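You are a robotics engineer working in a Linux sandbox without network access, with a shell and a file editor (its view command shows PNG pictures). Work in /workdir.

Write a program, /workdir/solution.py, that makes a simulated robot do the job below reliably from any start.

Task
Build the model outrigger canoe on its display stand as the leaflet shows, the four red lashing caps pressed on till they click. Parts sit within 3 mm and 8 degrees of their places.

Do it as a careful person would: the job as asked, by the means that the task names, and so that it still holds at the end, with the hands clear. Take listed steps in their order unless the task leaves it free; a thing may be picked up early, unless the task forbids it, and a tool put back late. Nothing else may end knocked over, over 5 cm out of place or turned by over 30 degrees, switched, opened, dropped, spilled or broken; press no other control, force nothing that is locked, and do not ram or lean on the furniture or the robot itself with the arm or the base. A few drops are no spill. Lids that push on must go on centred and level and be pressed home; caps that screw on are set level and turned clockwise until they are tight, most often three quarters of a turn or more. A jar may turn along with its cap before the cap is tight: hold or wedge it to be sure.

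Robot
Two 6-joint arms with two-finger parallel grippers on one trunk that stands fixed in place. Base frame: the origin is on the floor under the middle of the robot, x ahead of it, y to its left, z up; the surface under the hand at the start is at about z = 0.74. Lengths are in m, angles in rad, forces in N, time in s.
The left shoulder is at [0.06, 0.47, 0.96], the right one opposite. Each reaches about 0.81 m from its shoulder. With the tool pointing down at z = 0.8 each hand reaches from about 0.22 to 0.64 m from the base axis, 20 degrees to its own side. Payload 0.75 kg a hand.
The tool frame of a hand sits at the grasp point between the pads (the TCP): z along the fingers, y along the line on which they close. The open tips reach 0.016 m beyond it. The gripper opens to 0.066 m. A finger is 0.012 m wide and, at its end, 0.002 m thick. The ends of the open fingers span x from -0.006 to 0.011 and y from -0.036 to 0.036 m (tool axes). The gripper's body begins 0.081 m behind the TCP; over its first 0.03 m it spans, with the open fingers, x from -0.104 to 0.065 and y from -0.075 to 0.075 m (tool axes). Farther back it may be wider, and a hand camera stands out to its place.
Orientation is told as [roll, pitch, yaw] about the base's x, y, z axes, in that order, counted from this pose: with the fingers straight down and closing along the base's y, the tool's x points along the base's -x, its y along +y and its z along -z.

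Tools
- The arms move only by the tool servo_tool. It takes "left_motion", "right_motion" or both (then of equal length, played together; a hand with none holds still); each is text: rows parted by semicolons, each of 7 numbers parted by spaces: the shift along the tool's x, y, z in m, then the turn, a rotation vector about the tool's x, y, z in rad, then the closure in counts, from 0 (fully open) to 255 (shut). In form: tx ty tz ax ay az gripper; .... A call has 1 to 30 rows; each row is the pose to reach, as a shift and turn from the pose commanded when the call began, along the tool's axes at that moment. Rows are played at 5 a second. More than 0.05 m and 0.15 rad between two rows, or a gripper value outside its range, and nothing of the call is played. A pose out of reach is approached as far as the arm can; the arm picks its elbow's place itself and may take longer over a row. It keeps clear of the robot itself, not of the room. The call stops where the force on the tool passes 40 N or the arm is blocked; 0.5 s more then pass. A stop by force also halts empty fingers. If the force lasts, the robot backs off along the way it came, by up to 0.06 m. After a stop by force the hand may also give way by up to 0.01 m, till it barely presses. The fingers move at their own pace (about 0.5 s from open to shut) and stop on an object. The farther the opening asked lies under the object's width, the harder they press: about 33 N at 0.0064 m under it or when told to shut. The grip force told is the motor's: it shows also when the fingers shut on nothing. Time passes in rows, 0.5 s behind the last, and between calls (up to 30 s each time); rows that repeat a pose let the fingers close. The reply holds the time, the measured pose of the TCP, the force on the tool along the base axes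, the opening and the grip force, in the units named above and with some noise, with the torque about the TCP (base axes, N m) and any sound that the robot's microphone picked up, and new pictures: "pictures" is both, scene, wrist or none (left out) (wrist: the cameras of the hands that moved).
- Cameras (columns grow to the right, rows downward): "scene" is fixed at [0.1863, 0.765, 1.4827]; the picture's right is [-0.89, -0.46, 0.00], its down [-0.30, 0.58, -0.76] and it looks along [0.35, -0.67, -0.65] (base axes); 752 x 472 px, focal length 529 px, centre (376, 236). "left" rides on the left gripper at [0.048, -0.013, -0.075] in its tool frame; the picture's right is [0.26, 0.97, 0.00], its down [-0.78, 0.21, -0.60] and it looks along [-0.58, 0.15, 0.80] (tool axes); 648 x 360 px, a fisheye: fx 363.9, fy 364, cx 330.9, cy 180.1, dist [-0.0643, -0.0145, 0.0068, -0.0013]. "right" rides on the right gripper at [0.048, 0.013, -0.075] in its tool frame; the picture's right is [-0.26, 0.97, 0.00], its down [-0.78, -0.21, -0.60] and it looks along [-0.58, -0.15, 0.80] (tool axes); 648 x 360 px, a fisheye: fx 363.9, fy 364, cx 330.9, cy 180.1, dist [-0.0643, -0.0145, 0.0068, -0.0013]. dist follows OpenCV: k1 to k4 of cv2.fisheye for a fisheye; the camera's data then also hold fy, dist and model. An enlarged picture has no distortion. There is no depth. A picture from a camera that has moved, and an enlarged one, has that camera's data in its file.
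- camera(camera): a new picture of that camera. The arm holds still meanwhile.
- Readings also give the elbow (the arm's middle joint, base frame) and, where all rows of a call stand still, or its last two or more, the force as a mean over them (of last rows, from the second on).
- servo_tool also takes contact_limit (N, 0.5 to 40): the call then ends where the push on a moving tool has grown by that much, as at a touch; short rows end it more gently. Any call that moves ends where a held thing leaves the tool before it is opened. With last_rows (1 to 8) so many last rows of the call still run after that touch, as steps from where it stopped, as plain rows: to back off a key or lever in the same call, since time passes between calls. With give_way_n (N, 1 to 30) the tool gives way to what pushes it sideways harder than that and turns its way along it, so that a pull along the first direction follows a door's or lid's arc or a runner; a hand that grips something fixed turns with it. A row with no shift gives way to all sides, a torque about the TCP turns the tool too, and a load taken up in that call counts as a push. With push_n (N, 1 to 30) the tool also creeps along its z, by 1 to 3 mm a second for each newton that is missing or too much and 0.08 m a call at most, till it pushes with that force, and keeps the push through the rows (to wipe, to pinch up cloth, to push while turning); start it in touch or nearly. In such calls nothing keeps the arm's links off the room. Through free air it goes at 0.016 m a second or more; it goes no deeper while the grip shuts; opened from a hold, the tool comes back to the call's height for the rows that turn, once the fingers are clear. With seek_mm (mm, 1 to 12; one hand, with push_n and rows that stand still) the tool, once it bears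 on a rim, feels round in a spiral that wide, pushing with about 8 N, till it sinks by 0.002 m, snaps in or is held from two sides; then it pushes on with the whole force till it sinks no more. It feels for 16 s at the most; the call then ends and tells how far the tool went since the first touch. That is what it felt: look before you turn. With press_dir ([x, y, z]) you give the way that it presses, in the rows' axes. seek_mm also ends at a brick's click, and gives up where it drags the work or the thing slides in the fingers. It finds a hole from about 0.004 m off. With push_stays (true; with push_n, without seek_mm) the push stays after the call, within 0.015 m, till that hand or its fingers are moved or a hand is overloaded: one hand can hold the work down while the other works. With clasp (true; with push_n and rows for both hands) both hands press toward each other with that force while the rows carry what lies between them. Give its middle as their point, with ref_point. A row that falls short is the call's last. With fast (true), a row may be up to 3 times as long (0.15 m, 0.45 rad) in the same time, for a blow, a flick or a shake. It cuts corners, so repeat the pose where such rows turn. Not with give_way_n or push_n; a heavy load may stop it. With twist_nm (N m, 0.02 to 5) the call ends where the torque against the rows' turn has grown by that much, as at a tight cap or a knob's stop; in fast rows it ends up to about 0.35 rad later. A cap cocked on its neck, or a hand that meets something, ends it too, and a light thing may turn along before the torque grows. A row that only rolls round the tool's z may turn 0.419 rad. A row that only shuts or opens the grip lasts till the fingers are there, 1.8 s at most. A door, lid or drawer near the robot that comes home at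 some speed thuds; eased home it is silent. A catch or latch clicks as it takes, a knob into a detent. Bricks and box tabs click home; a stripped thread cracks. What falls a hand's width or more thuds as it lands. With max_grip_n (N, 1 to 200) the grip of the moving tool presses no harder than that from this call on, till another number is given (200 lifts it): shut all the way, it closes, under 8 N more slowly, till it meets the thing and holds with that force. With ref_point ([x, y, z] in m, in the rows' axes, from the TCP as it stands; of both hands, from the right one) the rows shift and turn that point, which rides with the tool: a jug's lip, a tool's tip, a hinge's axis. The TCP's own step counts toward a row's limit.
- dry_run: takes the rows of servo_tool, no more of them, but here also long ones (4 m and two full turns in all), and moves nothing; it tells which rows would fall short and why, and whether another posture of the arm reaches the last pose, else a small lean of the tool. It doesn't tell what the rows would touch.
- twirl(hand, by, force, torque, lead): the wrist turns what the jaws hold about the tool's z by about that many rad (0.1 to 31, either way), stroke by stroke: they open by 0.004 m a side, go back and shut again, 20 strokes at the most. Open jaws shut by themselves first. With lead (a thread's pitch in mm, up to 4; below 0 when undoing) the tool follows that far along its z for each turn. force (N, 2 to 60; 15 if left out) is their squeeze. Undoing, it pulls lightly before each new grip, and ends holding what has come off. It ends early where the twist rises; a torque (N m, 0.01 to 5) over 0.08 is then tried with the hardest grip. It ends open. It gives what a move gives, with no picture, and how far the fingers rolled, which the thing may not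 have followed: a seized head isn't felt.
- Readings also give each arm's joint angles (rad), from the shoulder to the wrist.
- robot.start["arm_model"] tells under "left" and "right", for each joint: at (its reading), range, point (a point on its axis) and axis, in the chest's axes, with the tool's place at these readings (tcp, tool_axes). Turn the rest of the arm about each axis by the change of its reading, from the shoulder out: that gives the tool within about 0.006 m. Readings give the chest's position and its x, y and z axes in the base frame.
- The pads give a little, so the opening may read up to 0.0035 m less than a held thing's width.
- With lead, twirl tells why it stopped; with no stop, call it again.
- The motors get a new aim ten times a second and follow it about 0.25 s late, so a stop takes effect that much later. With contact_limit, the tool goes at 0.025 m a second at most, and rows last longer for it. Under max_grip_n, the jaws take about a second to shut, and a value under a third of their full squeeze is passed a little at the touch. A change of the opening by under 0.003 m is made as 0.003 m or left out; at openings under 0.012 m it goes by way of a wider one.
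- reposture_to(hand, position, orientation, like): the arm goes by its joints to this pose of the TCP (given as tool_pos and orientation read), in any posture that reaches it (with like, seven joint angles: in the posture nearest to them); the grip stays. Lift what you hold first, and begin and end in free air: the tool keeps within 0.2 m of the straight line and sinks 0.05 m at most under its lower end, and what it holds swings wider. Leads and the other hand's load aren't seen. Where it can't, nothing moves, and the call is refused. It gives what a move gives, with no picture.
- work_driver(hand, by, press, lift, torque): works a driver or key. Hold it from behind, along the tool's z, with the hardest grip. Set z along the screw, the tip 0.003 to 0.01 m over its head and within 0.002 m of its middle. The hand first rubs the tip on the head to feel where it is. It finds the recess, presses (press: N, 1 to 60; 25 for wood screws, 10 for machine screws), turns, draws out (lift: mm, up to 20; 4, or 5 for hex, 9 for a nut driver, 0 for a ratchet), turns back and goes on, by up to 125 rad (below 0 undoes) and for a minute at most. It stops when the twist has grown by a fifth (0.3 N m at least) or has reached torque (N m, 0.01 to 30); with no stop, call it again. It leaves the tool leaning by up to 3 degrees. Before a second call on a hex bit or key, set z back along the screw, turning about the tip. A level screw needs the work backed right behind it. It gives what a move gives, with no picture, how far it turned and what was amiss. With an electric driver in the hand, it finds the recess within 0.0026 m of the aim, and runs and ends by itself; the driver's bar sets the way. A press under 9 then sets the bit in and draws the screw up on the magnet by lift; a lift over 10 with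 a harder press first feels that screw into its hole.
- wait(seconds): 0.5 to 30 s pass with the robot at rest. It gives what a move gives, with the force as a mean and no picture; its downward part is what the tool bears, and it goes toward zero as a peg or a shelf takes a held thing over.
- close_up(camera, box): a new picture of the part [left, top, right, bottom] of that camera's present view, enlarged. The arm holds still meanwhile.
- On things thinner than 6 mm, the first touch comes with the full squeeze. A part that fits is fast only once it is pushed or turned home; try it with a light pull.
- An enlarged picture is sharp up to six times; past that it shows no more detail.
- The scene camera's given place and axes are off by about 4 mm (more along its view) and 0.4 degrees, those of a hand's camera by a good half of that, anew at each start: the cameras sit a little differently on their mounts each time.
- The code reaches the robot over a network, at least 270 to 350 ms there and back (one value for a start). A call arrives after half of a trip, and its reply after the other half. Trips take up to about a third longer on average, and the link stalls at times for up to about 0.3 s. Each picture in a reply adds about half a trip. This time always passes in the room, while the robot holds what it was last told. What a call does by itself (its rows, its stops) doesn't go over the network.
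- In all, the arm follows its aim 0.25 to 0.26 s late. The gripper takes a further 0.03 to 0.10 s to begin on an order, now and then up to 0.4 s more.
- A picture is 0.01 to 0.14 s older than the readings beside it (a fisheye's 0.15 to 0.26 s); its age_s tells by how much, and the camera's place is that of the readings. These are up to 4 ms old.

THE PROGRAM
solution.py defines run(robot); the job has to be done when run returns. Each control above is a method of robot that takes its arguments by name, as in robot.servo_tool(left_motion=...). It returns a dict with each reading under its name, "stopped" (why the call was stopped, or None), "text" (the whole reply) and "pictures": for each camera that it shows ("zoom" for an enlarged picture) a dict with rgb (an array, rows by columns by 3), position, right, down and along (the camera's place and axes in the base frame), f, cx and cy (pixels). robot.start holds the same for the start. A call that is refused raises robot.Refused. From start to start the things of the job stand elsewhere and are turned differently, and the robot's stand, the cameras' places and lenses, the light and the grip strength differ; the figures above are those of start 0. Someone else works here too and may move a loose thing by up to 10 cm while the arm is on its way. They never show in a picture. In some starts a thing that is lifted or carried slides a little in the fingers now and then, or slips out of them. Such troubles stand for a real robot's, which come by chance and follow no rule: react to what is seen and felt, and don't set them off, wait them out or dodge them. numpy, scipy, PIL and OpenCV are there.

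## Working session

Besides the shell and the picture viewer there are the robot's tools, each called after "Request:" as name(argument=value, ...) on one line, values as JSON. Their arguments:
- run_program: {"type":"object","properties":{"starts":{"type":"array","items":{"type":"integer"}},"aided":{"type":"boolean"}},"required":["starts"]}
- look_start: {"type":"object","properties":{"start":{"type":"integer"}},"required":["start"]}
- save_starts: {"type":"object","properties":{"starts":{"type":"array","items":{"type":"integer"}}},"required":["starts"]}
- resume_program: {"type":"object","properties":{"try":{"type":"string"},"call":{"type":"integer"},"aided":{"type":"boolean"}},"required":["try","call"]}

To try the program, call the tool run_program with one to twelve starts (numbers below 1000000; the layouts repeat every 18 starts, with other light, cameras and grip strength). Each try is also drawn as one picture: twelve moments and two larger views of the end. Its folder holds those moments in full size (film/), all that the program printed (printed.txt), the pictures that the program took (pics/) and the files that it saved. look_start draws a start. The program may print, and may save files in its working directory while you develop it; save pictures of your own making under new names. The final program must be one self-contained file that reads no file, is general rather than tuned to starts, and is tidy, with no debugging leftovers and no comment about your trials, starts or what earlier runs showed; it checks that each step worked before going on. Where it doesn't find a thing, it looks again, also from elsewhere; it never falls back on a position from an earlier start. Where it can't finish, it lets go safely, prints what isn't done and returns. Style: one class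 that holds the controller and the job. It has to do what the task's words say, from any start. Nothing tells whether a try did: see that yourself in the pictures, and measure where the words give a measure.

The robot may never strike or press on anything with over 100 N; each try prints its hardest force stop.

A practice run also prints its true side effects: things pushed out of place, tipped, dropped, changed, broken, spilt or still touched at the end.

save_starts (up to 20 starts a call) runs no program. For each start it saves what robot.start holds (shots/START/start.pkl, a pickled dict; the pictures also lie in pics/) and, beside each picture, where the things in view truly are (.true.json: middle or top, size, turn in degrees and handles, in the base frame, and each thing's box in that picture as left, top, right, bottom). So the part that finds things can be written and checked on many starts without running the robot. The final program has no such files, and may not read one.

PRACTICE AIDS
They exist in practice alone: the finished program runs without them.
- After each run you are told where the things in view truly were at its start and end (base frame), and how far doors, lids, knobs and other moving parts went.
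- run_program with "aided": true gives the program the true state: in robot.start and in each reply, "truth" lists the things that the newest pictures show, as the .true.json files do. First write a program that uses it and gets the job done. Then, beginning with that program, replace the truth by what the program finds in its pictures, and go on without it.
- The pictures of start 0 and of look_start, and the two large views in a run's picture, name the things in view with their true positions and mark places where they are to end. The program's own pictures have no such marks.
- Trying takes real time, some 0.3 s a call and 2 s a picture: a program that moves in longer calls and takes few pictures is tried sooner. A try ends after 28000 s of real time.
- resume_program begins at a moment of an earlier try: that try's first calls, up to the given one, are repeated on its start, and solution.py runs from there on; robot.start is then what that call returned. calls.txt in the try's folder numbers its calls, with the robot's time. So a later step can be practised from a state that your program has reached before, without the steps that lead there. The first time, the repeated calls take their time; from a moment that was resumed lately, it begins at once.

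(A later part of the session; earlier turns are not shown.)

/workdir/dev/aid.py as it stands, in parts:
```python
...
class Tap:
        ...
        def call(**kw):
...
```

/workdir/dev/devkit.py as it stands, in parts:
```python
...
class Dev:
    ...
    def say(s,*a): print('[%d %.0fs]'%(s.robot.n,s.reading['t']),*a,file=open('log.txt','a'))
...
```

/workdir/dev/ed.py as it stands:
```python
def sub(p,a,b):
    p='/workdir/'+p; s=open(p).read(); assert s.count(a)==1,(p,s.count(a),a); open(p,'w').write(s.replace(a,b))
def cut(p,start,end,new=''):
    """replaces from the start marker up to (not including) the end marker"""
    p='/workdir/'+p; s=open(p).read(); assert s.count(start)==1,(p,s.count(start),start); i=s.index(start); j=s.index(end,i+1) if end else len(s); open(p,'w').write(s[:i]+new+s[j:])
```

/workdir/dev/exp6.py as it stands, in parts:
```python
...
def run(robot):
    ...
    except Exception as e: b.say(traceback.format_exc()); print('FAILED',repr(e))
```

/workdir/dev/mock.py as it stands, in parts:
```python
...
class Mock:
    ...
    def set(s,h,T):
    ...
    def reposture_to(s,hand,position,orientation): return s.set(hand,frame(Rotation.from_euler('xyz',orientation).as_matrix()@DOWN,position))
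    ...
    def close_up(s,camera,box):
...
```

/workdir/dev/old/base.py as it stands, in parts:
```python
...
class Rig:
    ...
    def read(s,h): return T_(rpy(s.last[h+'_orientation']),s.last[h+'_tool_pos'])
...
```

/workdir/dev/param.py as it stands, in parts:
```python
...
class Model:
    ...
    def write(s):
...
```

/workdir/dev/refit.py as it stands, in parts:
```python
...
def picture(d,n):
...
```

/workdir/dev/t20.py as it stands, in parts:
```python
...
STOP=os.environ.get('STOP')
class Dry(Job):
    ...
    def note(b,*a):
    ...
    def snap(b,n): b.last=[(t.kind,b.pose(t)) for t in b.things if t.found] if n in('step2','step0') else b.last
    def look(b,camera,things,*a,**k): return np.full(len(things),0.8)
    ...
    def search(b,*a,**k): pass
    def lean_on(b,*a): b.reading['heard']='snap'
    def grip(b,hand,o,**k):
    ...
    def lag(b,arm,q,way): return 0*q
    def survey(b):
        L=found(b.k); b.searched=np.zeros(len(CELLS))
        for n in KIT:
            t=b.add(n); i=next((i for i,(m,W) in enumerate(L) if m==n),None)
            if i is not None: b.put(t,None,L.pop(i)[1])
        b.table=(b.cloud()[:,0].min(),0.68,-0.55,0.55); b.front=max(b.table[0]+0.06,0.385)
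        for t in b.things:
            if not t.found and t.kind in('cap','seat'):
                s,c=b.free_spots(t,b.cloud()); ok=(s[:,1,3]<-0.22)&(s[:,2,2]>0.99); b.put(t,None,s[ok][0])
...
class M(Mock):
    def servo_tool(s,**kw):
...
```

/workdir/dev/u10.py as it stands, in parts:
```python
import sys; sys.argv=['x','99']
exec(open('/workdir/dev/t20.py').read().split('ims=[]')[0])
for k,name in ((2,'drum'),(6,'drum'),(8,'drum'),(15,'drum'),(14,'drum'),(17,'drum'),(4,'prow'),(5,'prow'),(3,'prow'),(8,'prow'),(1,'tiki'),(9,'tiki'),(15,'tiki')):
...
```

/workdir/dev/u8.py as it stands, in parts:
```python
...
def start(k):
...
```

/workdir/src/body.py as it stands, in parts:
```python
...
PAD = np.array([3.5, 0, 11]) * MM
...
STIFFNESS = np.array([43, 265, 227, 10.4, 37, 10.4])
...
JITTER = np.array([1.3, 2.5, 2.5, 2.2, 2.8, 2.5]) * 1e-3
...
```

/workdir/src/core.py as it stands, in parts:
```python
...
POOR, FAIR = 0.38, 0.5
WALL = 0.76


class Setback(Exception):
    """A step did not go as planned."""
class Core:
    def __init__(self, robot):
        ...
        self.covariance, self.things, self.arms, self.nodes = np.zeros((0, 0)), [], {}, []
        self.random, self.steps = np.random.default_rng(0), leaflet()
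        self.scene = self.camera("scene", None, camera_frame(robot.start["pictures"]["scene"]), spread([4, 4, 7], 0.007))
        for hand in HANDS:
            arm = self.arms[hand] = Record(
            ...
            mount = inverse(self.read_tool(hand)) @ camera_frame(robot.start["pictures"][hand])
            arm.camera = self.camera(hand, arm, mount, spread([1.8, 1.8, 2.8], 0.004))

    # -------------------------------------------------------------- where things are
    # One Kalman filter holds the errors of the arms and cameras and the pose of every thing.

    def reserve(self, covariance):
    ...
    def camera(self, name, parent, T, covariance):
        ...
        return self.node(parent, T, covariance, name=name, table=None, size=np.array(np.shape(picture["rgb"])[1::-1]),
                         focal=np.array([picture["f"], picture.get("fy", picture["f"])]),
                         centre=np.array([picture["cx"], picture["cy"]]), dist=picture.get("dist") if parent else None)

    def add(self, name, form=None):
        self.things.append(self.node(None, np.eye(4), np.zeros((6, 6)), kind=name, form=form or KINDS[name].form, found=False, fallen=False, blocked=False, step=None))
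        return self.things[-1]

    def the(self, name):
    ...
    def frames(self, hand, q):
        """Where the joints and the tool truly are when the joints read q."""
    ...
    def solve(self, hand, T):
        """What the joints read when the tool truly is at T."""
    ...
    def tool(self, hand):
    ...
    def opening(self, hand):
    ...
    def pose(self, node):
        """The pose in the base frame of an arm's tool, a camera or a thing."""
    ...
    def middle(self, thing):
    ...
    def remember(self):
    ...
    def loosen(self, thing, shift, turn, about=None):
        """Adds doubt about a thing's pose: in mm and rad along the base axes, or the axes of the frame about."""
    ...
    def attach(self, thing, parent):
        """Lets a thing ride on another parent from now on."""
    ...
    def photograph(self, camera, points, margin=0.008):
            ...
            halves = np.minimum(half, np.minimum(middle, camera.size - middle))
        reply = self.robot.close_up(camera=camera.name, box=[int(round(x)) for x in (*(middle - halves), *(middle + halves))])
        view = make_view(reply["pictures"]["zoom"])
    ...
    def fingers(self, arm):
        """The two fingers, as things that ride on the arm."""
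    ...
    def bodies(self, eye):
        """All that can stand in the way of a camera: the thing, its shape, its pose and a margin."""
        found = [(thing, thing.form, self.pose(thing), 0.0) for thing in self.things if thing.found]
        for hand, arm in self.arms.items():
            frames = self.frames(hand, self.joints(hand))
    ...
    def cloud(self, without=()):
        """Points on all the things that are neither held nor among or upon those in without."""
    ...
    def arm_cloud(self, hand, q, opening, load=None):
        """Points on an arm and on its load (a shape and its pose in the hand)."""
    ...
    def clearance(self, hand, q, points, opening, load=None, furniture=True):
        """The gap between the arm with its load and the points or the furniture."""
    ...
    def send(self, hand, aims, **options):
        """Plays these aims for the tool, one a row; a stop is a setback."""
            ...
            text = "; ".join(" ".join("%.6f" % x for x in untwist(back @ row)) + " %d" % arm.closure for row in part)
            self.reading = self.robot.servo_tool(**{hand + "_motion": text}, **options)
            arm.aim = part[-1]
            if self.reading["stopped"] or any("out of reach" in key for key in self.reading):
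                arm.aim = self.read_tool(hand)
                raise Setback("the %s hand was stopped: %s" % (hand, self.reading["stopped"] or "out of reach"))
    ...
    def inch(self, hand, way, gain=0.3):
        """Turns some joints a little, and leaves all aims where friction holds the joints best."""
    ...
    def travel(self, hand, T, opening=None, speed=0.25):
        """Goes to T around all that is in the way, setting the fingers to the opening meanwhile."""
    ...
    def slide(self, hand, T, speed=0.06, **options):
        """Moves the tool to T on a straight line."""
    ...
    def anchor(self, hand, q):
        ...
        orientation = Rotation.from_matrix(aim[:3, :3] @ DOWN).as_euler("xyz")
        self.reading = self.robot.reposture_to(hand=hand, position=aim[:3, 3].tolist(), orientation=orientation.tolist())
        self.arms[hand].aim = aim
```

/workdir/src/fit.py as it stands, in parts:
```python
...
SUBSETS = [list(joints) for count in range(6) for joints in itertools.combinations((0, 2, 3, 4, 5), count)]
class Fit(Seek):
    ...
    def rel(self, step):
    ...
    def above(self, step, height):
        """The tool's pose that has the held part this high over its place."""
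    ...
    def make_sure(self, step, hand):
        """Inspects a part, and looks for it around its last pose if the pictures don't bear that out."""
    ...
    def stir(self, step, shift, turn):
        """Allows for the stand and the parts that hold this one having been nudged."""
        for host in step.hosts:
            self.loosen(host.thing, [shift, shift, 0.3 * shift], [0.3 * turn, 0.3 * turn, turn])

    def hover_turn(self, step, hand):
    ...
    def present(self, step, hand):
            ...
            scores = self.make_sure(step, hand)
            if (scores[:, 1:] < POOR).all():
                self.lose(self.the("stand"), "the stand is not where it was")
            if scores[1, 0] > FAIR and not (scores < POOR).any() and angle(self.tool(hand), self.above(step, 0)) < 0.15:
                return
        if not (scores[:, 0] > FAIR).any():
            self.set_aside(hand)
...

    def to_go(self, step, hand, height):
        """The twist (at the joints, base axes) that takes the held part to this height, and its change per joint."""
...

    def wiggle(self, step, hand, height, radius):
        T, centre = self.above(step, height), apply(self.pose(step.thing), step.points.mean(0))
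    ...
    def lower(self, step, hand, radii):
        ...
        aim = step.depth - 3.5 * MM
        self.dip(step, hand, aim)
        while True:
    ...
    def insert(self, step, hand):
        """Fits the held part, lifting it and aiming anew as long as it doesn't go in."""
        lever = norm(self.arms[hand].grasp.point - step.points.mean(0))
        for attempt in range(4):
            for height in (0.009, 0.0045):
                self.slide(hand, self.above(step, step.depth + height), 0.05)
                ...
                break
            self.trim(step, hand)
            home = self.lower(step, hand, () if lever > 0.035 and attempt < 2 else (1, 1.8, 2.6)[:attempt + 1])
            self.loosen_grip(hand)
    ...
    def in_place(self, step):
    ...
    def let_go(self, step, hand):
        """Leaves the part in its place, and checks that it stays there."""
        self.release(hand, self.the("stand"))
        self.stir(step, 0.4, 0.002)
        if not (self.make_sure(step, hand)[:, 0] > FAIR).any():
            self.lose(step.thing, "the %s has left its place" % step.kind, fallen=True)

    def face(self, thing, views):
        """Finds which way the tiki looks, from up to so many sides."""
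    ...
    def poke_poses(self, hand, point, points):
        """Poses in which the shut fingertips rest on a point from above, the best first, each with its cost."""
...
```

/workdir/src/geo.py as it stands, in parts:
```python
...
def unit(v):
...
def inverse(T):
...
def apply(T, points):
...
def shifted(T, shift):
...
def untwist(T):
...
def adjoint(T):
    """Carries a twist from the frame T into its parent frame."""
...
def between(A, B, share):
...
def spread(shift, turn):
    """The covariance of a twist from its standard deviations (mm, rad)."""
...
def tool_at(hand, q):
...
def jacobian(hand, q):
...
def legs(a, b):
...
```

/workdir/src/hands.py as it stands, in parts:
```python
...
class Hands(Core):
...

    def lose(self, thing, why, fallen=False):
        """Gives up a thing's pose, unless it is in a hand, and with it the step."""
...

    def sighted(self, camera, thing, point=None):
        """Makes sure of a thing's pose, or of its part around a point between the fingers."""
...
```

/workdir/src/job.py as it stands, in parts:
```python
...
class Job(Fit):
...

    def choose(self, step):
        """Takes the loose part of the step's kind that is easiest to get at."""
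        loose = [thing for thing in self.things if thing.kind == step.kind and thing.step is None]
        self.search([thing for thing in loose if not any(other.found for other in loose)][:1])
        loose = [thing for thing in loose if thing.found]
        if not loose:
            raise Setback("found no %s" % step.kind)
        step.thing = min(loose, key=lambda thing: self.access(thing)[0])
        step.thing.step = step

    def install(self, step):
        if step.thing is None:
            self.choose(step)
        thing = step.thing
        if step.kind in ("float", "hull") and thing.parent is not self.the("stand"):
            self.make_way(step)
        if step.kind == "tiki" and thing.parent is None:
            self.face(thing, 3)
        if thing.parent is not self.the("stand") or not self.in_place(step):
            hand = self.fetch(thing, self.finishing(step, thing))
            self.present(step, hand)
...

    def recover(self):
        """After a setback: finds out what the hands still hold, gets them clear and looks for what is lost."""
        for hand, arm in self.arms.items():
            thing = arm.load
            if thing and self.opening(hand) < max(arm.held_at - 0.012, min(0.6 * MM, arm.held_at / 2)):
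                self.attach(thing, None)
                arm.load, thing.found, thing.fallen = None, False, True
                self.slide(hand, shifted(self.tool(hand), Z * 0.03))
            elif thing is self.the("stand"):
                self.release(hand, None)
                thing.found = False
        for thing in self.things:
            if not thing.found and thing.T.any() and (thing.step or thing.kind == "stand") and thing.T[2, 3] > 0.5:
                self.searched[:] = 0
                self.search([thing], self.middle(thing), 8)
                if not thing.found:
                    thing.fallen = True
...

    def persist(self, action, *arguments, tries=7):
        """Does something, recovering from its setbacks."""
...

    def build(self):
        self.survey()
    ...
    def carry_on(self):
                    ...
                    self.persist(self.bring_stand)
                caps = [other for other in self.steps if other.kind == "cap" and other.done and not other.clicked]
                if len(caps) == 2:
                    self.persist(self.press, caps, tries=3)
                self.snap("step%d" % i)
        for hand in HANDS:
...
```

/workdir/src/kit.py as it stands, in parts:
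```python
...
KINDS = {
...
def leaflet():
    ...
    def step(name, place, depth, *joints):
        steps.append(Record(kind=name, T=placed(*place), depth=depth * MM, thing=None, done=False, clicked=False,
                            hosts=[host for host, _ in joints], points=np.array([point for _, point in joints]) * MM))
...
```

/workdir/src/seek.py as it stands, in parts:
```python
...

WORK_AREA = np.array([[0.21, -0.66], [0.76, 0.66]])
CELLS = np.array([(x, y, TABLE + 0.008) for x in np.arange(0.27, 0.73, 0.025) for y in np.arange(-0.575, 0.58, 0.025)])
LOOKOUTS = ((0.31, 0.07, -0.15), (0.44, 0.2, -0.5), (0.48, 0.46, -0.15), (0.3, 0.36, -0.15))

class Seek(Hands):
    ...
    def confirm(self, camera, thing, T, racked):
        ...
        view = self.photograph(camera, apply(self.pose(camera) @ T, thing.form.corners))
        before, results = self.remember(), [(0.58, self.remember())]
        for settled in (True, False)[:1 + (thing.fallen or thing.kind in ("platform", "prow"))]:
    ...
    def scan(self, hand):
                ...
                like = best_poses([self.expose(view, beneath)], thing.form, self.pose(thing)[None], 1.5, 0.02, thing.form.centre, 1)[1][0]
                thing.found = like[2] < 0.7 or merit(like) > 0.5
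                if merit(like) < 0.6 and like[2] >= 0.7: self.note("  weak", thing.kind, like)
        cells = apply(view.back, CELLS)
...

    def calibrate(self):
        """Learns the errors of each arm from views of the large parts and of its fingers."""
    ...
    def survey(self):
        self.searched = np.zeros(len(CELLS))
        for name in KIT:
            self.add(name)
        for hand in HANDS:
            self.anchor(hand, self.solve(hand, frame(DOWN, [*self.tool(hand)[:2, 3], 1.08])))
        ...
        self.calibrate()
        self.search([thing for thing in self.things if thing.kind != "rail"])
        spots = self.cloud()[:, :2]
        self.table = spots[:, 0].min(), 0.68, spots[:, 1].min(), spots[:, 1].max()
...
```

```bash
cd /workdir; grep -n "press\|SETBACK\|snap\|stopped" runs/036_start10/log.txt | tail -75 | cut -c1-130; ls runs/036_start10 | head -30
```

```text
94:[91 163s] SETBACK the stand is not where it was
142:[133 288s] SETBACK the stand is lost
188:[176 416s] SETBACK the stand is lost
240:[218 525s] SETBACK the stand is lost
292:[264 656s] SETBACK the stand is lost
484:[665 1391s]   press left 5 [-0.   0.1 -0.1] [-3.1, 2.6, 9.7]
485:[666 1393s]   press right 5 [ 0.7 -1.4 -1.2] [12.9, 12.3, 14.2]
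486:[667 1394s]   press left 9 [-0.   0.1 -0.1] [-2.5, 0.8, 12.9]
487:[668 1396s]   press right 9 [ 0.1 -1.7 -1.2] [-6.2, -6.2, 11.7]
488:[669 1397s]   press left 13 [-0.   0.3 -0.3] [-2.6, 2.5, 16.7]
489:[670 1399s]   press right 13 [-0.6 -1.8 -1.3] [-6.7, -7.3, 14.6]
490:[671 1400s]   press left 17 [-0.   0.3 -0.5] [3.8, -2.7, 21.3]
491:   !! 672 servo_tool {'heard': 'snap'}
492:[672 1402s]   press right 17 [-0.5 -1.8 -1.5] [15.2, 16.2, 24.2]
493:[673 1403s]   press left 21 [-0.3 -0.1 -1.5] [8.6, -7.6, 25.4]
494:[674 1405s]   press left 25 [-0.4 -0.  -1.6] [3.1, -2.2, 26.2]
495:[675 1406s]   press left 29 [-0.5 -0.  -1.7] [9.7, -9.1, 33.5]
496:   !! 676 servo_tool {'stopped in row 3 (left hand)': 'the force on the tool passed its limit at 40 N (the readings are from a
497:[676 1408s] the left hand was stopped: stopped in row 3 (left hand): the force on the tool passed its limit at 40 N (the readi
498:[682 1417s] SETBACK a cap has not clicked
501:[698 1449s]   press left 5 [-0.3 -0.2 -0.2] [-9.0, 7.1, 1.4]
502:[699 1451s]   press right 5 [-0.3  2.  -0.3] [4.5, 3.8, -7.1]
503:[700 1452s]   press left 9 [-1.2  0.5 -3.2] [-1.9, 1.0, 4.0]
504:[701 1454s]   press left 13 [-1.1  0.5 -3.5] [8.2, -6.6, 11.9]
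505:[702 1456s]   press right 13 [-3.2  0.1 -3.7] [10.5, 11.5, -1.1]
506:[703 1457s]   press left 17 [-1.4  1.  -3.7] [-1.1, 1.5, 11.4]
507:[704 1458s]   press left 21 [-1.5  2.6 -4. ] [-1.7, 2.9, 14.9]
508:[705 1460s]   press left 25 [-1.5  4.6 -4.8] [1.9, 0.3, 20.4]
509:[711 1469s] SETBACK a cap has not clicked
512:[727 1502s]   press left 5 [-0.  -0.  -0.3] [-1.4, 1.8, 8.0]
513:[728 1503s]   press right 5 [0.6 2.6 2.3] [17.1, 18.9, -2.5]
514:[729 1504s]   press left 9 [-0.  -0.  -0.4] [-2.0, 1.4, 9.8]
515:[730 1506s]   press left 13 [-0.   0.1 -0.5] [-2.7, 1.9, 13.0]
516:[731 1507s]   press right 13 [-2.2  1.5 -0.1] [12.8, 13.4, 0.3]
517:[732 1509s]   press left 17 [-0.4  1.5 -1. ] [0.4, 1.1, 16.0]
518:[733 1510s]   press left 21 [-0.2  2.6 -1.7] [0.4, 1.2, 21.5]
519:[734 1512s]   press left 25 [-0.5  4.5 -2.6] [-1.1, 3.7, 24.5]
520:[735 1513s]   press left 29 [-0.6  4.6 -2.6] [-4.3, 6.5, 26.2]
521:[736 1515s]   press right 29 [ -9.3  -3.9 -12.3] [1.5, 1.3, 3.7]
522:[742 1524s] SETBACK a cap has not clicked
531:    self.persist(self.press, caps, tries=3)
537:  File "/workdir/src/fit.py", line 270, in press
calls.txt
film
film.png
layout.pkl
log.txt
moves.pkl
o
pics
printed.txt
snap_step0_78.pkl
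snap_step1_308.pkl
snap_step2_400.pkl
snap_step3_435.pkl
snap_step4_465.pkl
snap_step5_498.pkl
snap_step6_537.pkl
snap_step7_582.pkl
snap_step8_612.pkl
solution.py
```

```bash
cd /workdir/dev; python - <<'E'
from ed import *
cut('src/fit.py','    def to_go','    def wiggle','''    def to_go(self, hand, T, point):
        """The twist (at a point of the tool, base axes) that takes the tool to T, and its change per joint."""
        W = self.tool(hand)
        miss = np.r_[apply(T, point) - apply(W, point), untwist(T @ inverse(W))[3:]]
        return miss, adjoint(shifted(W, -apply(W, point))) @ jacobian(hand, self.joints(hand))

    def trim(self, hand, T, point, tilt, spin):
        """Turns as few joints as will do, till a dip by the shoulder alone would take a point of the tool to where it is at T."""
        weights = 1 / np.array([0.5 * MM, 0.5 * MM, 1, tilt, tilt, spin])
        for _ in range(7):
            miss, J = self.to_go(hand, T, point)
            dip = J[:, 1] / J[2, 1]
            miss, J = (miss - dip * miss[2]) * weights, (J - np.outer(dip, J[2])) * weights[:, None]
            ways = np.zeros((len(SUBSETS), 6))
            for way, joints in zip(ways[1:], SUBSETS[1:]):
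                way[joints] = np.linalg.lstsq(J[:, joints], miss, rcond=None)[0]
            costs = ((miss - ways @ J.T) ** 2).sum(1) + 0.35 * (ways != 0) @ ((J * JITTER) ** 2).sum(0) + ((ways / 0.06) ** 2).sum(1)
            if norm(miss) < 1.1 or costs.argmin() == 0:
                break
            self.inch(hand, ways[costs.argmin()])
            if self.to_go(hand, T, point)[0][2] > -1.7 * MM:
                self.slide(hand, shifted(T, Z * 0.0055), 0.05)
        self.note("  trimmed", _, miss.round(1), round(self.to_go(hand, T, point)[0][2] * -1e3, 1))

    def dip(self, hand, T, point):
        arm, q, (miss, J) = self.arms[hand], self.joints(hand), self.to_go(hand, T, point)
        way = np.eye(6)[1] * miss[2] / J[2, 1]
        self.send(hand, [tool_at(hand, q + way - self.lag(arm, q, np.sign(way) + ELBOW_ALONG))])

''')
sub('src/fit.py','self.dip(step, hand, aim)','self.dip(hand, self.above(step, aim), apply(step.thing.T, step.points.mean(0)))')
sub('src/fit.py','            self.trim(step, hand)\n','''            self.trim(hand, self.above(step, step.depth - 0.5 * MM), apply(step.thing.T, step.points.mean(0)), 0.015, spin)
''')
sub('src/fit.py','''        lever = norm(self.arms[hand].grasp.point - step.points.mean(0))
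''','''        lever = norm(self.arms[hand].grasp.point - step.points.mean(0))
        spin = 0.5 * MM / max(norm(step.points[0] - step.points[-1]) / 2, 0.02)
''')
sub('src/fit.py','''count)]

''','''count)]
# While the shoulder goes down, the elbow is aimed a little the same way, so that their friction does not add up to a force stop.
ELBOW_ALONG = np.eye(6)[2] * 0.5e-3
TIP = PAD + Z * 0.005

''')
cut('src/fit.py','    def lean_on',None,'''    def pressing_poses(self, caps):
        """A pose for each hand on its cap, such that the two keep clear of each other."""
        tops = {hand: apply(self.pose(cap), Z * 0.016) for hand, cap in caps.items()}
        points, pairs = self.cloud(), []
        for cost, T in itertools.islice(self.poke_poses("left", tops["left"], points), 25):
            busy = np.concatenate([self.arm_cloud("left", self.solve("left", shifted(T, Z * z)), 0.03) for z in (-0.01, 0.03)])
            for more, W in itertools.islice(self.poke_poses("right", tops["right"], points), 25):
                if self.clearance("right", self.solve("right", W), busy, 0.02) > 0.025:
                    pairs.append((cost + more, {"left": T, "right": W}))
                    break
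            if len(pairs) > 5:
                break
        if not pairs:
            raise Setback("no room to press the caps")
        return min(pairs, key=lambda pair: pair[0])[1]

    def lean_on(self, hand, q, force):
        """Pushes straight down near the posture q, by aiming each joint beyond it as its share of the force demands."""
        arm, shoulder = self.arms[hand], np.eye(6)[1]
        q = np.where(shoulder, self.joints(hand), q)
        push = -force * self.frames(hand, q)[-1][2, :3]
        aim = q + jacobian(hand, q + arm.offset).T @ np.r_[push, np.cross(TIP, push)] / STIFFNESS - self.lag(arm, q, shoulder + ELBOW_ALONG)
        self.send(hand, [between(arm.aim, tool_at(hand, aim), share) for share in (0.5, 1, 1)])

    def press(self, steps, clicks):
        """Presses the two caps on the hull or on the float till so many clicks have been heard in all.

        While one hand presses, the other bears on its cap just enough to keep the boat from tipping.
        """
        steps = dict(zip(HANDS, sorted(steps, key=lambda step: -self.middle(step.thing)[1])))
        poses = self.pressing_poses({hand: step.thing for hand, step in steps.items()})
        self.make_room("left", [poses["left"], shifted(poses["left"], Z * 0.03)])
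        for hand, step in steps.items():
            arm, T = self.arms[hand], inverse(self.pose(step.thing)) @ poses[hand]
            self.travel(hand, shifted(poses[hand], Z * 0.025), 0)
            for height in (0.01, 0.005):
                self.stir(step, 0.5, 0.002)
                self.note(self.look(arm.camera, [step.thing, step.hosts[0].thing, *self.fingers(arm)], self.middle(step.thing), 0.04))
                poses[hand] = self.pose(step.thing) @ T
                self.slide(hand, shifted(poses[hand], Z * height), 0.05)
        for hand in HANDS:
            self.trim(hand, poses[hand], TIP, 0.04, 0.1)
        for hand in HANDS:
            self.dip(hand, poses[hand], TIP)
        touch = {hand: self.joints(hand) for hand in HANDS}

        def bear(hand, force):
            self.lean_on(hand, touch[hand], force)
            miss = self.to_go(hand, poses[hand], TIP)[0][:3]
            self.note("  press", hand, force, (miss * -1e3).round(1), self.reading[hand + "_contact_force"])
            if norm(miss) > 7 * MM:
                raise Setback("the %s hand slid off its cap" % hand)

        try:
            for hand in (*HANDS, HANDS[0]):
                heard = self.clicks
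                for force in range(6, 40, 3):
                    if self.clicks >= min(heard + 1, clicks) or norm(self.reading[hand + "_contact_force"]) > 35:
                        break
                    if force % 9 == 6:
                        bear(OTHER[hand], 3 + 0.3 * force)
                    bear(hand, force)
                self.lean_on(hand, touch[hand], 7)
        finally:
            for force, hand in itertools.product((3, -3), HANDS):
                self.lean_on(hand, touch[hand], force)
            for hand in HANDS:
                self.slide(hand, shifted(poses[hand], Z * 0.03))
        if self.clicks < clicks:
            raise Setback("a cap has not clicked")
''')
sub('src/core.py','''            arm.aim = part[-1]
''','''            arm.aim = part[-1]
            self.clicks += self.reading.get("heard", "").count("snap")
''')
sub('src/core.py','self.random, self.steps = np.random.default_rng(0), leaflet()','self.random, self.steps, self.clicks = np.random.default_rng(0), leaflet(), 0')
sub('src/job.py','''                caps = [other for other in self.steps if other.kind == "cap" and other.done and not other.clicked]
                if len(caps) == 2:
                    self.persist(self.press, caps, tries=3)
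''','''                caps = [other for other in self.steps if other.kind == "cap" and other.done]
                if step.kind == "boom":
                    self.clicks = 0
                if step.kind == "cap" and len(caps) % 2 == 0:
                    self.persist(self.press, caps[-2:], len(caps), tries=4)
''')
sub('src/kit.py',' done=False, clicked=False,',' done=False,')
sub('dev/t20.py',"def lean_on(b,*a): b.reading['heard']='snap'","def lean_on(b,h,q,f): b.clicks+=f==12")
# racks
sub('src/seek.py','before, results = self.remember(), [(0.58, self.remember())]','before, results = self.remember(), [(0.66 if thing.kind.endswith("rack") else 0.58, self.remember())]')
E
grep -n "class Tap" -A28 aid.py; grep -h "heard" ../runs/0[23]*/log.txt | sed 's/.*heard/heard/' | sort | uniq -c | sort -rn | head
```

```text
29:class Tap:
30-    """logs replies"""
31-    def __init__(s,robot): s.r=robot; s.start=robot.start; s.Refused=robot.Refused; s.n=0; s.t={}
32-    def __getattr__(s,name):
33-        f=getattr(s.r,name)
34-        def call(**kw):
35-            t=time.time(); r=f(**kw); s.n+=1; s.hear(name,r); s.t[name]=s.t.get(name,0)+time.time()-t; s.last=r; return r
36-        return call
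37-    def hear(s,name,r):
38-        usual=('t','text','pictures','stopped','truth','chest position','chest axes','stops so far','arm_model')
39-        odd={k:v for k,v in r.items() if k not in usual and not k.startswith(('left_','right_')) and 'joints allow' not in k and 'of its own' not in k}
40-        if r.get('stopped'): odd['stopped']=r['stopped']
41-        if odd: print('   !!',s.n,name,str(odd)[:300],file=open('log.txt','a'))
      1 heard': 'snap'}
```

```bash
cd /workdir/dev; python - <<'E'
from ed import *
sub('src/core.py','found=False, fallen=False, blocked=False, step=None))','''
                                     found=False, fallen=False, blocked=False, seen_at=None, step=None))''')
sub('src/core.py','form=form or KINDS[name].form, \n','form=KINDS[name].form,\n')
sub('src/core.py','def add(self, name, form=None):','def add(self, name):')
sub('src/core.py','''for thing in self.things if thing.found]
        for hand, arm''','''for thing in self.things if thing.found and getattr(thing.parent, "found", True)]
        for hand, arm''')
sub('src/core.py','''        reply = self.robot.close_up(camera=camera.name,''','''        reply = self.call("close_up", camera=camera.name,''')
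sub('src/core.py','''self.reading = self.robot.servo_tool(**{hand + "_motion": text}, **options)
            arm.aim = part[-1]
            self.clicks += self.reading.get("heard", "").count("snap")
''','''self.reading = self.call("servo_tool", **{hand + "_motion": text}, **options)
            arm.aim = part[-1]
''')
sub('src/core.py','self.robot.reposture_to(hand=hand,','self.call("reposture_to", hand=hand,')
sub('src/core.py','''    # -------------------------------------------------------------- where things are
''','''    def call(self, control, **arguments):
        """Works one of the robot's controls, and counts the clicks that are heard meanwhile."""
        try:
            reply = getattr(self.robot, control)(**arguments)
        except self.robot.Refused as refusal:
            raise Setback("%s was refused: %s" % (control, refusal))
        self.clicks += str(reply.get("heard")).count("snap")
        return reply

    # -------------------------------------------------------------- where things are
''')
cut('src/hands.py','    def lose(self','    def sighted','''    def forget(self, thing, fallen=False):
        self.attach(thing, None)
        thing.found, thing.fallen, thing.seen_at = False, thing.fallen or fallen, self.middle(thing)

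    def lose(self, thing, why, fallen=False):
        """Gives up a thing's pose, unless it is in a hand, and with it the step."""
        if not hasattr(thing.parent, "hand"):
            self.forget(thing, fallen)
        raise Setback(why)

''')
sub('src/seek.py','''                thing.found = like[2] < 0.7 or merit(like) > 0.5
''','''                if like[2] > 0.7 and merit(like) < 0.5:
                    self.forget(thing)
''')
sub('src/seek.py','''    def calibrate(self):''','''    def find_again(self, thing):
        """Looks for a thing that has been moved or has fallen, first around the place where it last was."""
        self.searched[:] = 0
        self.search([thing], thing.seen_at, 7)
        if not thing.found:
            thing.fallen, self.searched[:] = True, 0
            self.search([thing], thing.seen_at)
        if not thing.found:
            raise Setback("found no %s" % thing.kind)

    def calibrate(self):''')
sub('src/seek.py','''        self.search([thing for thing in self.things if thing.kind != "rail"])
''','''        for _ in range(2):
            self.search([thing for thing in self.things if thing.kind != "rail"], views=10)
            for rack in {rack for rack, *_ in SLOTS.values()} - {SLOTS[thing.kind][0] for thing in self.things if thing.found and thing.kind in SLOTS}:
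                self.forget(self.the(rack))
''')
cut('src/job.py','    def choose','    def install','''    def choose(self, step):
        """Takes the loose part of the step's kind that is easiest to get at."""
        loose = [thing for thing in self.things if thing.kind == step.kind and thing.step is None]
        if not any(thing.found for thing in loose):
            self.find_again(loose[0])
        step.thing = min((thing for thing in loose if thing.found), key=lambda thing: self.access(thing)[0])
        step.thing.step = step

''')
sub('src/job.py','''        thing = step.thing
        if step.kind in''','''        thing = step.thing
        for hand in set(HANDS) - set(self.free_hands(thing)):
            self.set_aside(hand)
        if step.kind in''')
cut('src/job.py','    def recover','    def persist','''    def recover(self):
        """After a setback: finds out what the hands still hold, and looks for what has been lost."""
        for hand, arm in self.arms.items():
            thing = arm.load
            if thing and self.opening(hand) < max(arm.held_at - 0.012, min(0.6 * MM, arm.held_at / 2)):
                arm.load = None
                self.forget(thing, fallen=True)
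                self.slide(hand, shifted(self.tool(hand), Z * 0.03))
            elif thing is self.the("stand"):
                self.release(hand, None)
                self.forget(thing)
        for thing in self.things:
            if not thing.found and (thing.step or thing.kind == "stand"):
                self.find_again(thing)

''')
cut('src/job.py','    def build(self)',None,'''    def review(self):
        """Looks the canoe over from several sides, and reopens the steps whose parts are not as they should be."""
        stand, steps, rays = self.the("stand"), self.steps[1:], []
        doubted = list(steps)
        for hand in 3 * HANDS:
            if not doubted:
                break
            self.retire(OTHER[hand])
            points = np.array([self.middle(step.thing) for step in doubted])
            size = norm(points - points.mean(0), axis=1).max()
            if self.peer(hand, points, (0.18 + 0.6 * size, 0.28 + 0.6 * size), across=rays):
                camera = self.arms[hand].camera
                rays.append(0.7 * unit(points.mean(0) - self.pose(camera)[:3, 3]))
                self.loosen(stand, [1, 1, 0.1], [0.001, 0.001, 0.004])
                self.look(camera, [stand, self.the("hull"), self.the("float")])
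                for step in [step for step in doubted if unit(apply(inverse(self.pose(camera)), self.middle(step.thing))) @ unit([0, -0.15, 1]) > 0.8]:
                    self.loosen(step.thing, 0.4, 0.4 * MM / step.thing.form.radius)
                    score = self.look(camera, [step.thing, step.hosts[0].thing])[0]
                    self.note("review", step.kind, round(score, 2), self.rel(step))
                    if score > FAIR and self.in_place(step):
                        doubted = [other for other in doubted if other is not step]
        for step in doubted:
            step.done = False

    def build(self):
        self.persist(self.survey)
        self.steps[0].thing, self.steps[0].done = self.the("stand"), True
        self.snap("step0")
        self.carry_on()

    def carry_on(self):
        stand = self.the("stand")
        for _ in range(3):
            for i, step in enumerate(self.steps):
                if not step.done:
                    self.note("-----", i, step.kind)
                    self.persist(self.install, step)
                    if step.kind == "hull" and self.work_cost(self.pose(stand)[None], self.cloud([stand]))[0] > 0.5:
                        self.persist(self.clear_way)
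                        self.persist(self.bring_stand)
                    caps = [other for other in self.steps if other.kind == "cap" and other.done]
                    if step.kind == "cap" and len(caps) % 2 == 0 and self.clicks < len(caps):
                        self.persist(self.press, caps[-2:], len(caps), tries=4)
                    self.snap("step%d" % i)
            self.persist(self.review)
            if all(step.done for step in self.steps):
                return

    def finish(self):
        """Puts down what the hands still hold, takes them clear and tells what is left to do."""
        for hand, arm in self.arms.items():
            for action in (self.set_aside, self.set_aside, self.retire, self.retire):
                if arm.load or action == self.retire:
                    try:
                        action(hand)
                    except Setback as setback:
                        print(setback)
        undone = [step.kind for step in self.steps if not step.done] + ["cap not heard to click"] * max(0, 4 - self.clicks)
        print("Not done: " + ", ".join(undone) if undone else "The canoe is built.")
''')
sub('src/job.py','''        if thing.parent is not self.the("stand") or not self.in_place(step):
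''','''        if thing.parent is self.the("stand"):
            self.reconsider(step)
        if thing.parent is not self.the("stand") or not self.in_place(step):
''')
sub('src/fit.py','''    def face(self''','''    def reconsider(self, step):
        """Takes a close look with both hands at a part that has been left in its place."""
        points, rays = np.array([self.middle(step.thing), *apply(self.pose(step.thing), step.points)]), []
        for hand in sorted(HANDS, key=lambda hand: norm(SHOULDER[hand] - points[0])):
            self.peer(hand, points, (0.18, 0.34), across=rays, without=[step.thing])
            rays.append(unit(points[0] - self.pose(self.arms[hand].camera)[:3, 3]))
        self.loosen(step.thing, 1.5, 0.03)
        self.check(step, hand)

    def face(self''')
sub('src/fit.py','''        self.release(hand, self.the("stand"))
        self.stir(step, 0.4, 0.002)
''','''        self.release(hand, self.the("stand"))
        self.check(step, hand)

    def check(self, step, hand):
        self.stir(step, 0.4, 0.002)
''')
sub('src/fit.py','''        for host in step.hosts:
            self.loosen(host.thing, [shift, shift, 0.3 * shift], [0.3 * turn, 0.3 * turn, turn])
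''','''        self.loosen(self.the("stand"), [0.7 * shift, 0.7 * shift, 0], [0, 0, 0.7 * turn])
        for host in step.hosts:
            self.loosen(host.thing, np.array([0.7, 0.7, 0.3]) * shift, np.array([0.3, 0.3, 0.7]) * turn)
''')
sub('src/fit.py','''            if (scores[:, 1:] < POOR).all():
                self.lose''','''            if (scores[:, 1:] < POOR).all():
                self.stir(step, 5, 0.03)
                scores = self.make_sure(step, hand)
            if (scores[:, 1:] < POOR).all():
                self.lose''')
sub('src/seek.py','''        self.searched = np.zeros(len(CELLS))
        for name in KIT:
            self.add(name)
''','')
sub('src/core.py','''            arm.camera = self.camera(hand, arm, mount, spread([1.8, 1.8, 2.8], 0.004))
''','''            arm.camera = self.camera(hand, arm, mount, spread([1.8, 1.8, 2.8], 0.004))
        for name in KIT:
            self.add(name)
        self.searched = np.zeros(len(CELLS))
''')
s=open('../src/seek.py').read(); i=s.index('WORK_AREA ='); j=s.index('LOOKOUTS ='); blk=s[i:j]; open('../src/seek.py','w').write(s[:i]+s[j:])
sub('src/core.py','WALL = 0.76\n','WALL = 0.76\n'+blk)
sub('src/core.py','''        self.scene = self.camera("scene", None, camera_frame(robot.start["pictures"]["scene"]), spread([4, 4, 7], 0.007))
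''','')
sub('dev/t20.py',"""        for n in KIT:
            t=b.add(n); i=""","""        for t in b.things:
            n=t.kind; i=""")
sub('dev/exp6.py',"    print('not done'","    try: b.finish()\n    except Exception as e: b.say(traceback.format_exc())\n    print('not done'")
E
grep -n "scene\|dist is None" ../src/*.py;  export OMP_NUM_THREADS=1 OPENBLAS_NUM_THREADS=1; unset STOP; (timeout 570 python t20.py 0 > /tmp/a.txt 2>&1 &  timeout 570 python t20.py 11 v | grep -v "insp\|down\|sighted\|trimmed\|grip" | tail -50 > /tmp/b.txt 2>&1; wait); cat /tmp/a.txt /tmp/b.txt | cut -c1-200
```

```text
../src/core.py:171:        bent = np.tan(off) if camera.dist is None else off * np.polyval([*camera.dist[::-1], 1], off**2)
../src/core.py:175:        if camera.dist is None:
0 42s sim 1028 [397.  21.] -90 undone 0 seat 2.96 R|boom 2.48 H|prow 5.29 H|prow 3.16 H|stern 3.37 H|small_sail 4.47 H
  press left 6 [-0.  0.  0.] [0.0, -0.1, 0.0]
  press left 9 [-0.  0.  0.] [0.0, -0.1, 0.0]
  press left 12 [-0.  0.  0.] [0.0, -0.1, 0.0]
  press left 4.8 [-0.  0.  0.] [0.0, -0.1, 0.0]
  press right 6 [-0. -0.  0.] [0.0, -0.7, 0.3]
  press right 9 [-0. -0.  0.] [0.0, -0.7, 0.3]
  press right 12 [-0. -0.  0.] [0.0, -0.7, 0.3]
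----- 12 platform
plan 1.12 right [20.  0.  6.] [ 0.  0. -1.] None
----- 13 tiki
plan 2.68 left [ 0.  0. 35.] [ 0.376 -0.156 -0.914] relay
plan 0.45 left [ 0.  0. 35.] [-0.288 -0.288 -0.914] None
----- 14 drum
plan 0.17 left [ 0.  0. 19.] [ 0.  0. -1.] None
----- 15 prow
plan 3.98 left [-24.    0.   10.5] [ 0. -1.  0.] handover
plan 0.99 right [-52.   0.  22.] [ 0.208  0.    -0.978] None
----- 16 stern
plan 0.45 left [20.  0. 36.] [ 0.  0. -1.] None
----- 17 paddle
plan 0.33 left [ 0.  0. 50.] [ 0.  0. -1.] None
----- 18 paddle
plan 3.54 left [ 0.  0. 50.] [ 0.866  0.    -0.5  ] handover
plan 0.72 right [ 0.  0. 88.] [ 0.407  0.    -0.914] None
----- 19 large_sail
plan 3.39 left [  0.   0. 195.] [-0.208  0.    -0.978] handover
plan 1.19 right [ 0.  0. 37.] [ 0.743  0.    -0.669] None
----- 20 small_sail
plan 0.96 left [ 0.  0. 72.] [ 0.407  0.    -0.914] None
review float 0.8 [0.  0.  0.5 0.  0.  0. ]
review hull 0.8 [ 0.  -0.   0.5  0.  -0.   0. ]
review seat 0.8 [-0.   0.  -2.3  0.   0.  -0. ]
review seat 0.8 [ 0.   0.  -2.3  0.   0.   0. ]
review seat 0.8 [-0.   0.  -2.3  0.   0.   0. ]
review boom 0.8 [-0.   0.  -0.1  0.   0.   0. ]
review boom 0.8 [-0.   0.  -0.1  0.  -0.   0. ]
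review cap 0.8 [ 0.   0.  -1.6  0.  -0.   0. ]
review cap 0.8 [ 0.   0.  -1.6  0.  -0.   0. ]
review cap 0.8 [ 0.   0.  -1.6  0.  -0.   0. ]
review cap 0.8 [ 0.   0.  -1.6  0.  -0.   0. ]
review platform 0.8 [ 0.   0.  -2.3  0.  -0.   0. ]
review tiki 0.8 [ 0.  -0.  -1.5  0.  -0.  -0. ]
review drum 0.8 [-0.  -0.  -1.5  0.  -0.  -0. ]
review stern 0.8 [ 0.  -0.  -0.3  0.  -0.  -0. ]
review paddle 0.8 [ 0.  -0.   0.8 -0.  -0.  -0. ]
review paddle 0.8 [ 0.  -0.   0.8  0.  -0.   0. ]
review large_sail 0.8 [-0.  -0.  -1.5  0.  -0.   0. ]
review small_sail 0.8 [-0.  -0.  -1.5  0.  -0.  -0. ]
review prow 0.8 [ 0.  -0.  -0.3  0.  -0.   0. ]
11 46s sim 988 [385. -10.] 90 undone 0 
```

```bash
cd /workdir/dev; python - <<'E'
from ed import *
cut('src/core.py','        bent = np.tan(off)','        reply = self.call("close_up"','''        pixels = unit(local[:, :2]) * (off * np.polyval([*camera.dist[::-1], 1], off**2))[:, None] * camera.focal + camera.centre
        middle = np.clip((pixels.min(0) + pixels.max(0)) / 2, 12, camera.size - 12)
        half = np.clip(np.abs(pixels - middle).max() + margin * camera.focal.max() / norm(local, axis=1).min(), 36, 250)
        middle[0] = np.clip(middle[0], half, camera.size[0] - half)
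        halves = np.minimum(half, np.minimum(middle, camera.size - middle))
''')
sub('src/core.py','dist=picture.get("dist") if parent else None)','dist=picture["dist"])')
sub('src/core.py','picture.get("fy", picture["f"])','picture["fy"]')
E
export OMP_NUM_THREADS=1 OPENBLAS_NUM_THREADS=1; STOP=seat python t20.py 0
```

```text
0 6s sim 109 [397.  21.] -90 undone 18 
```

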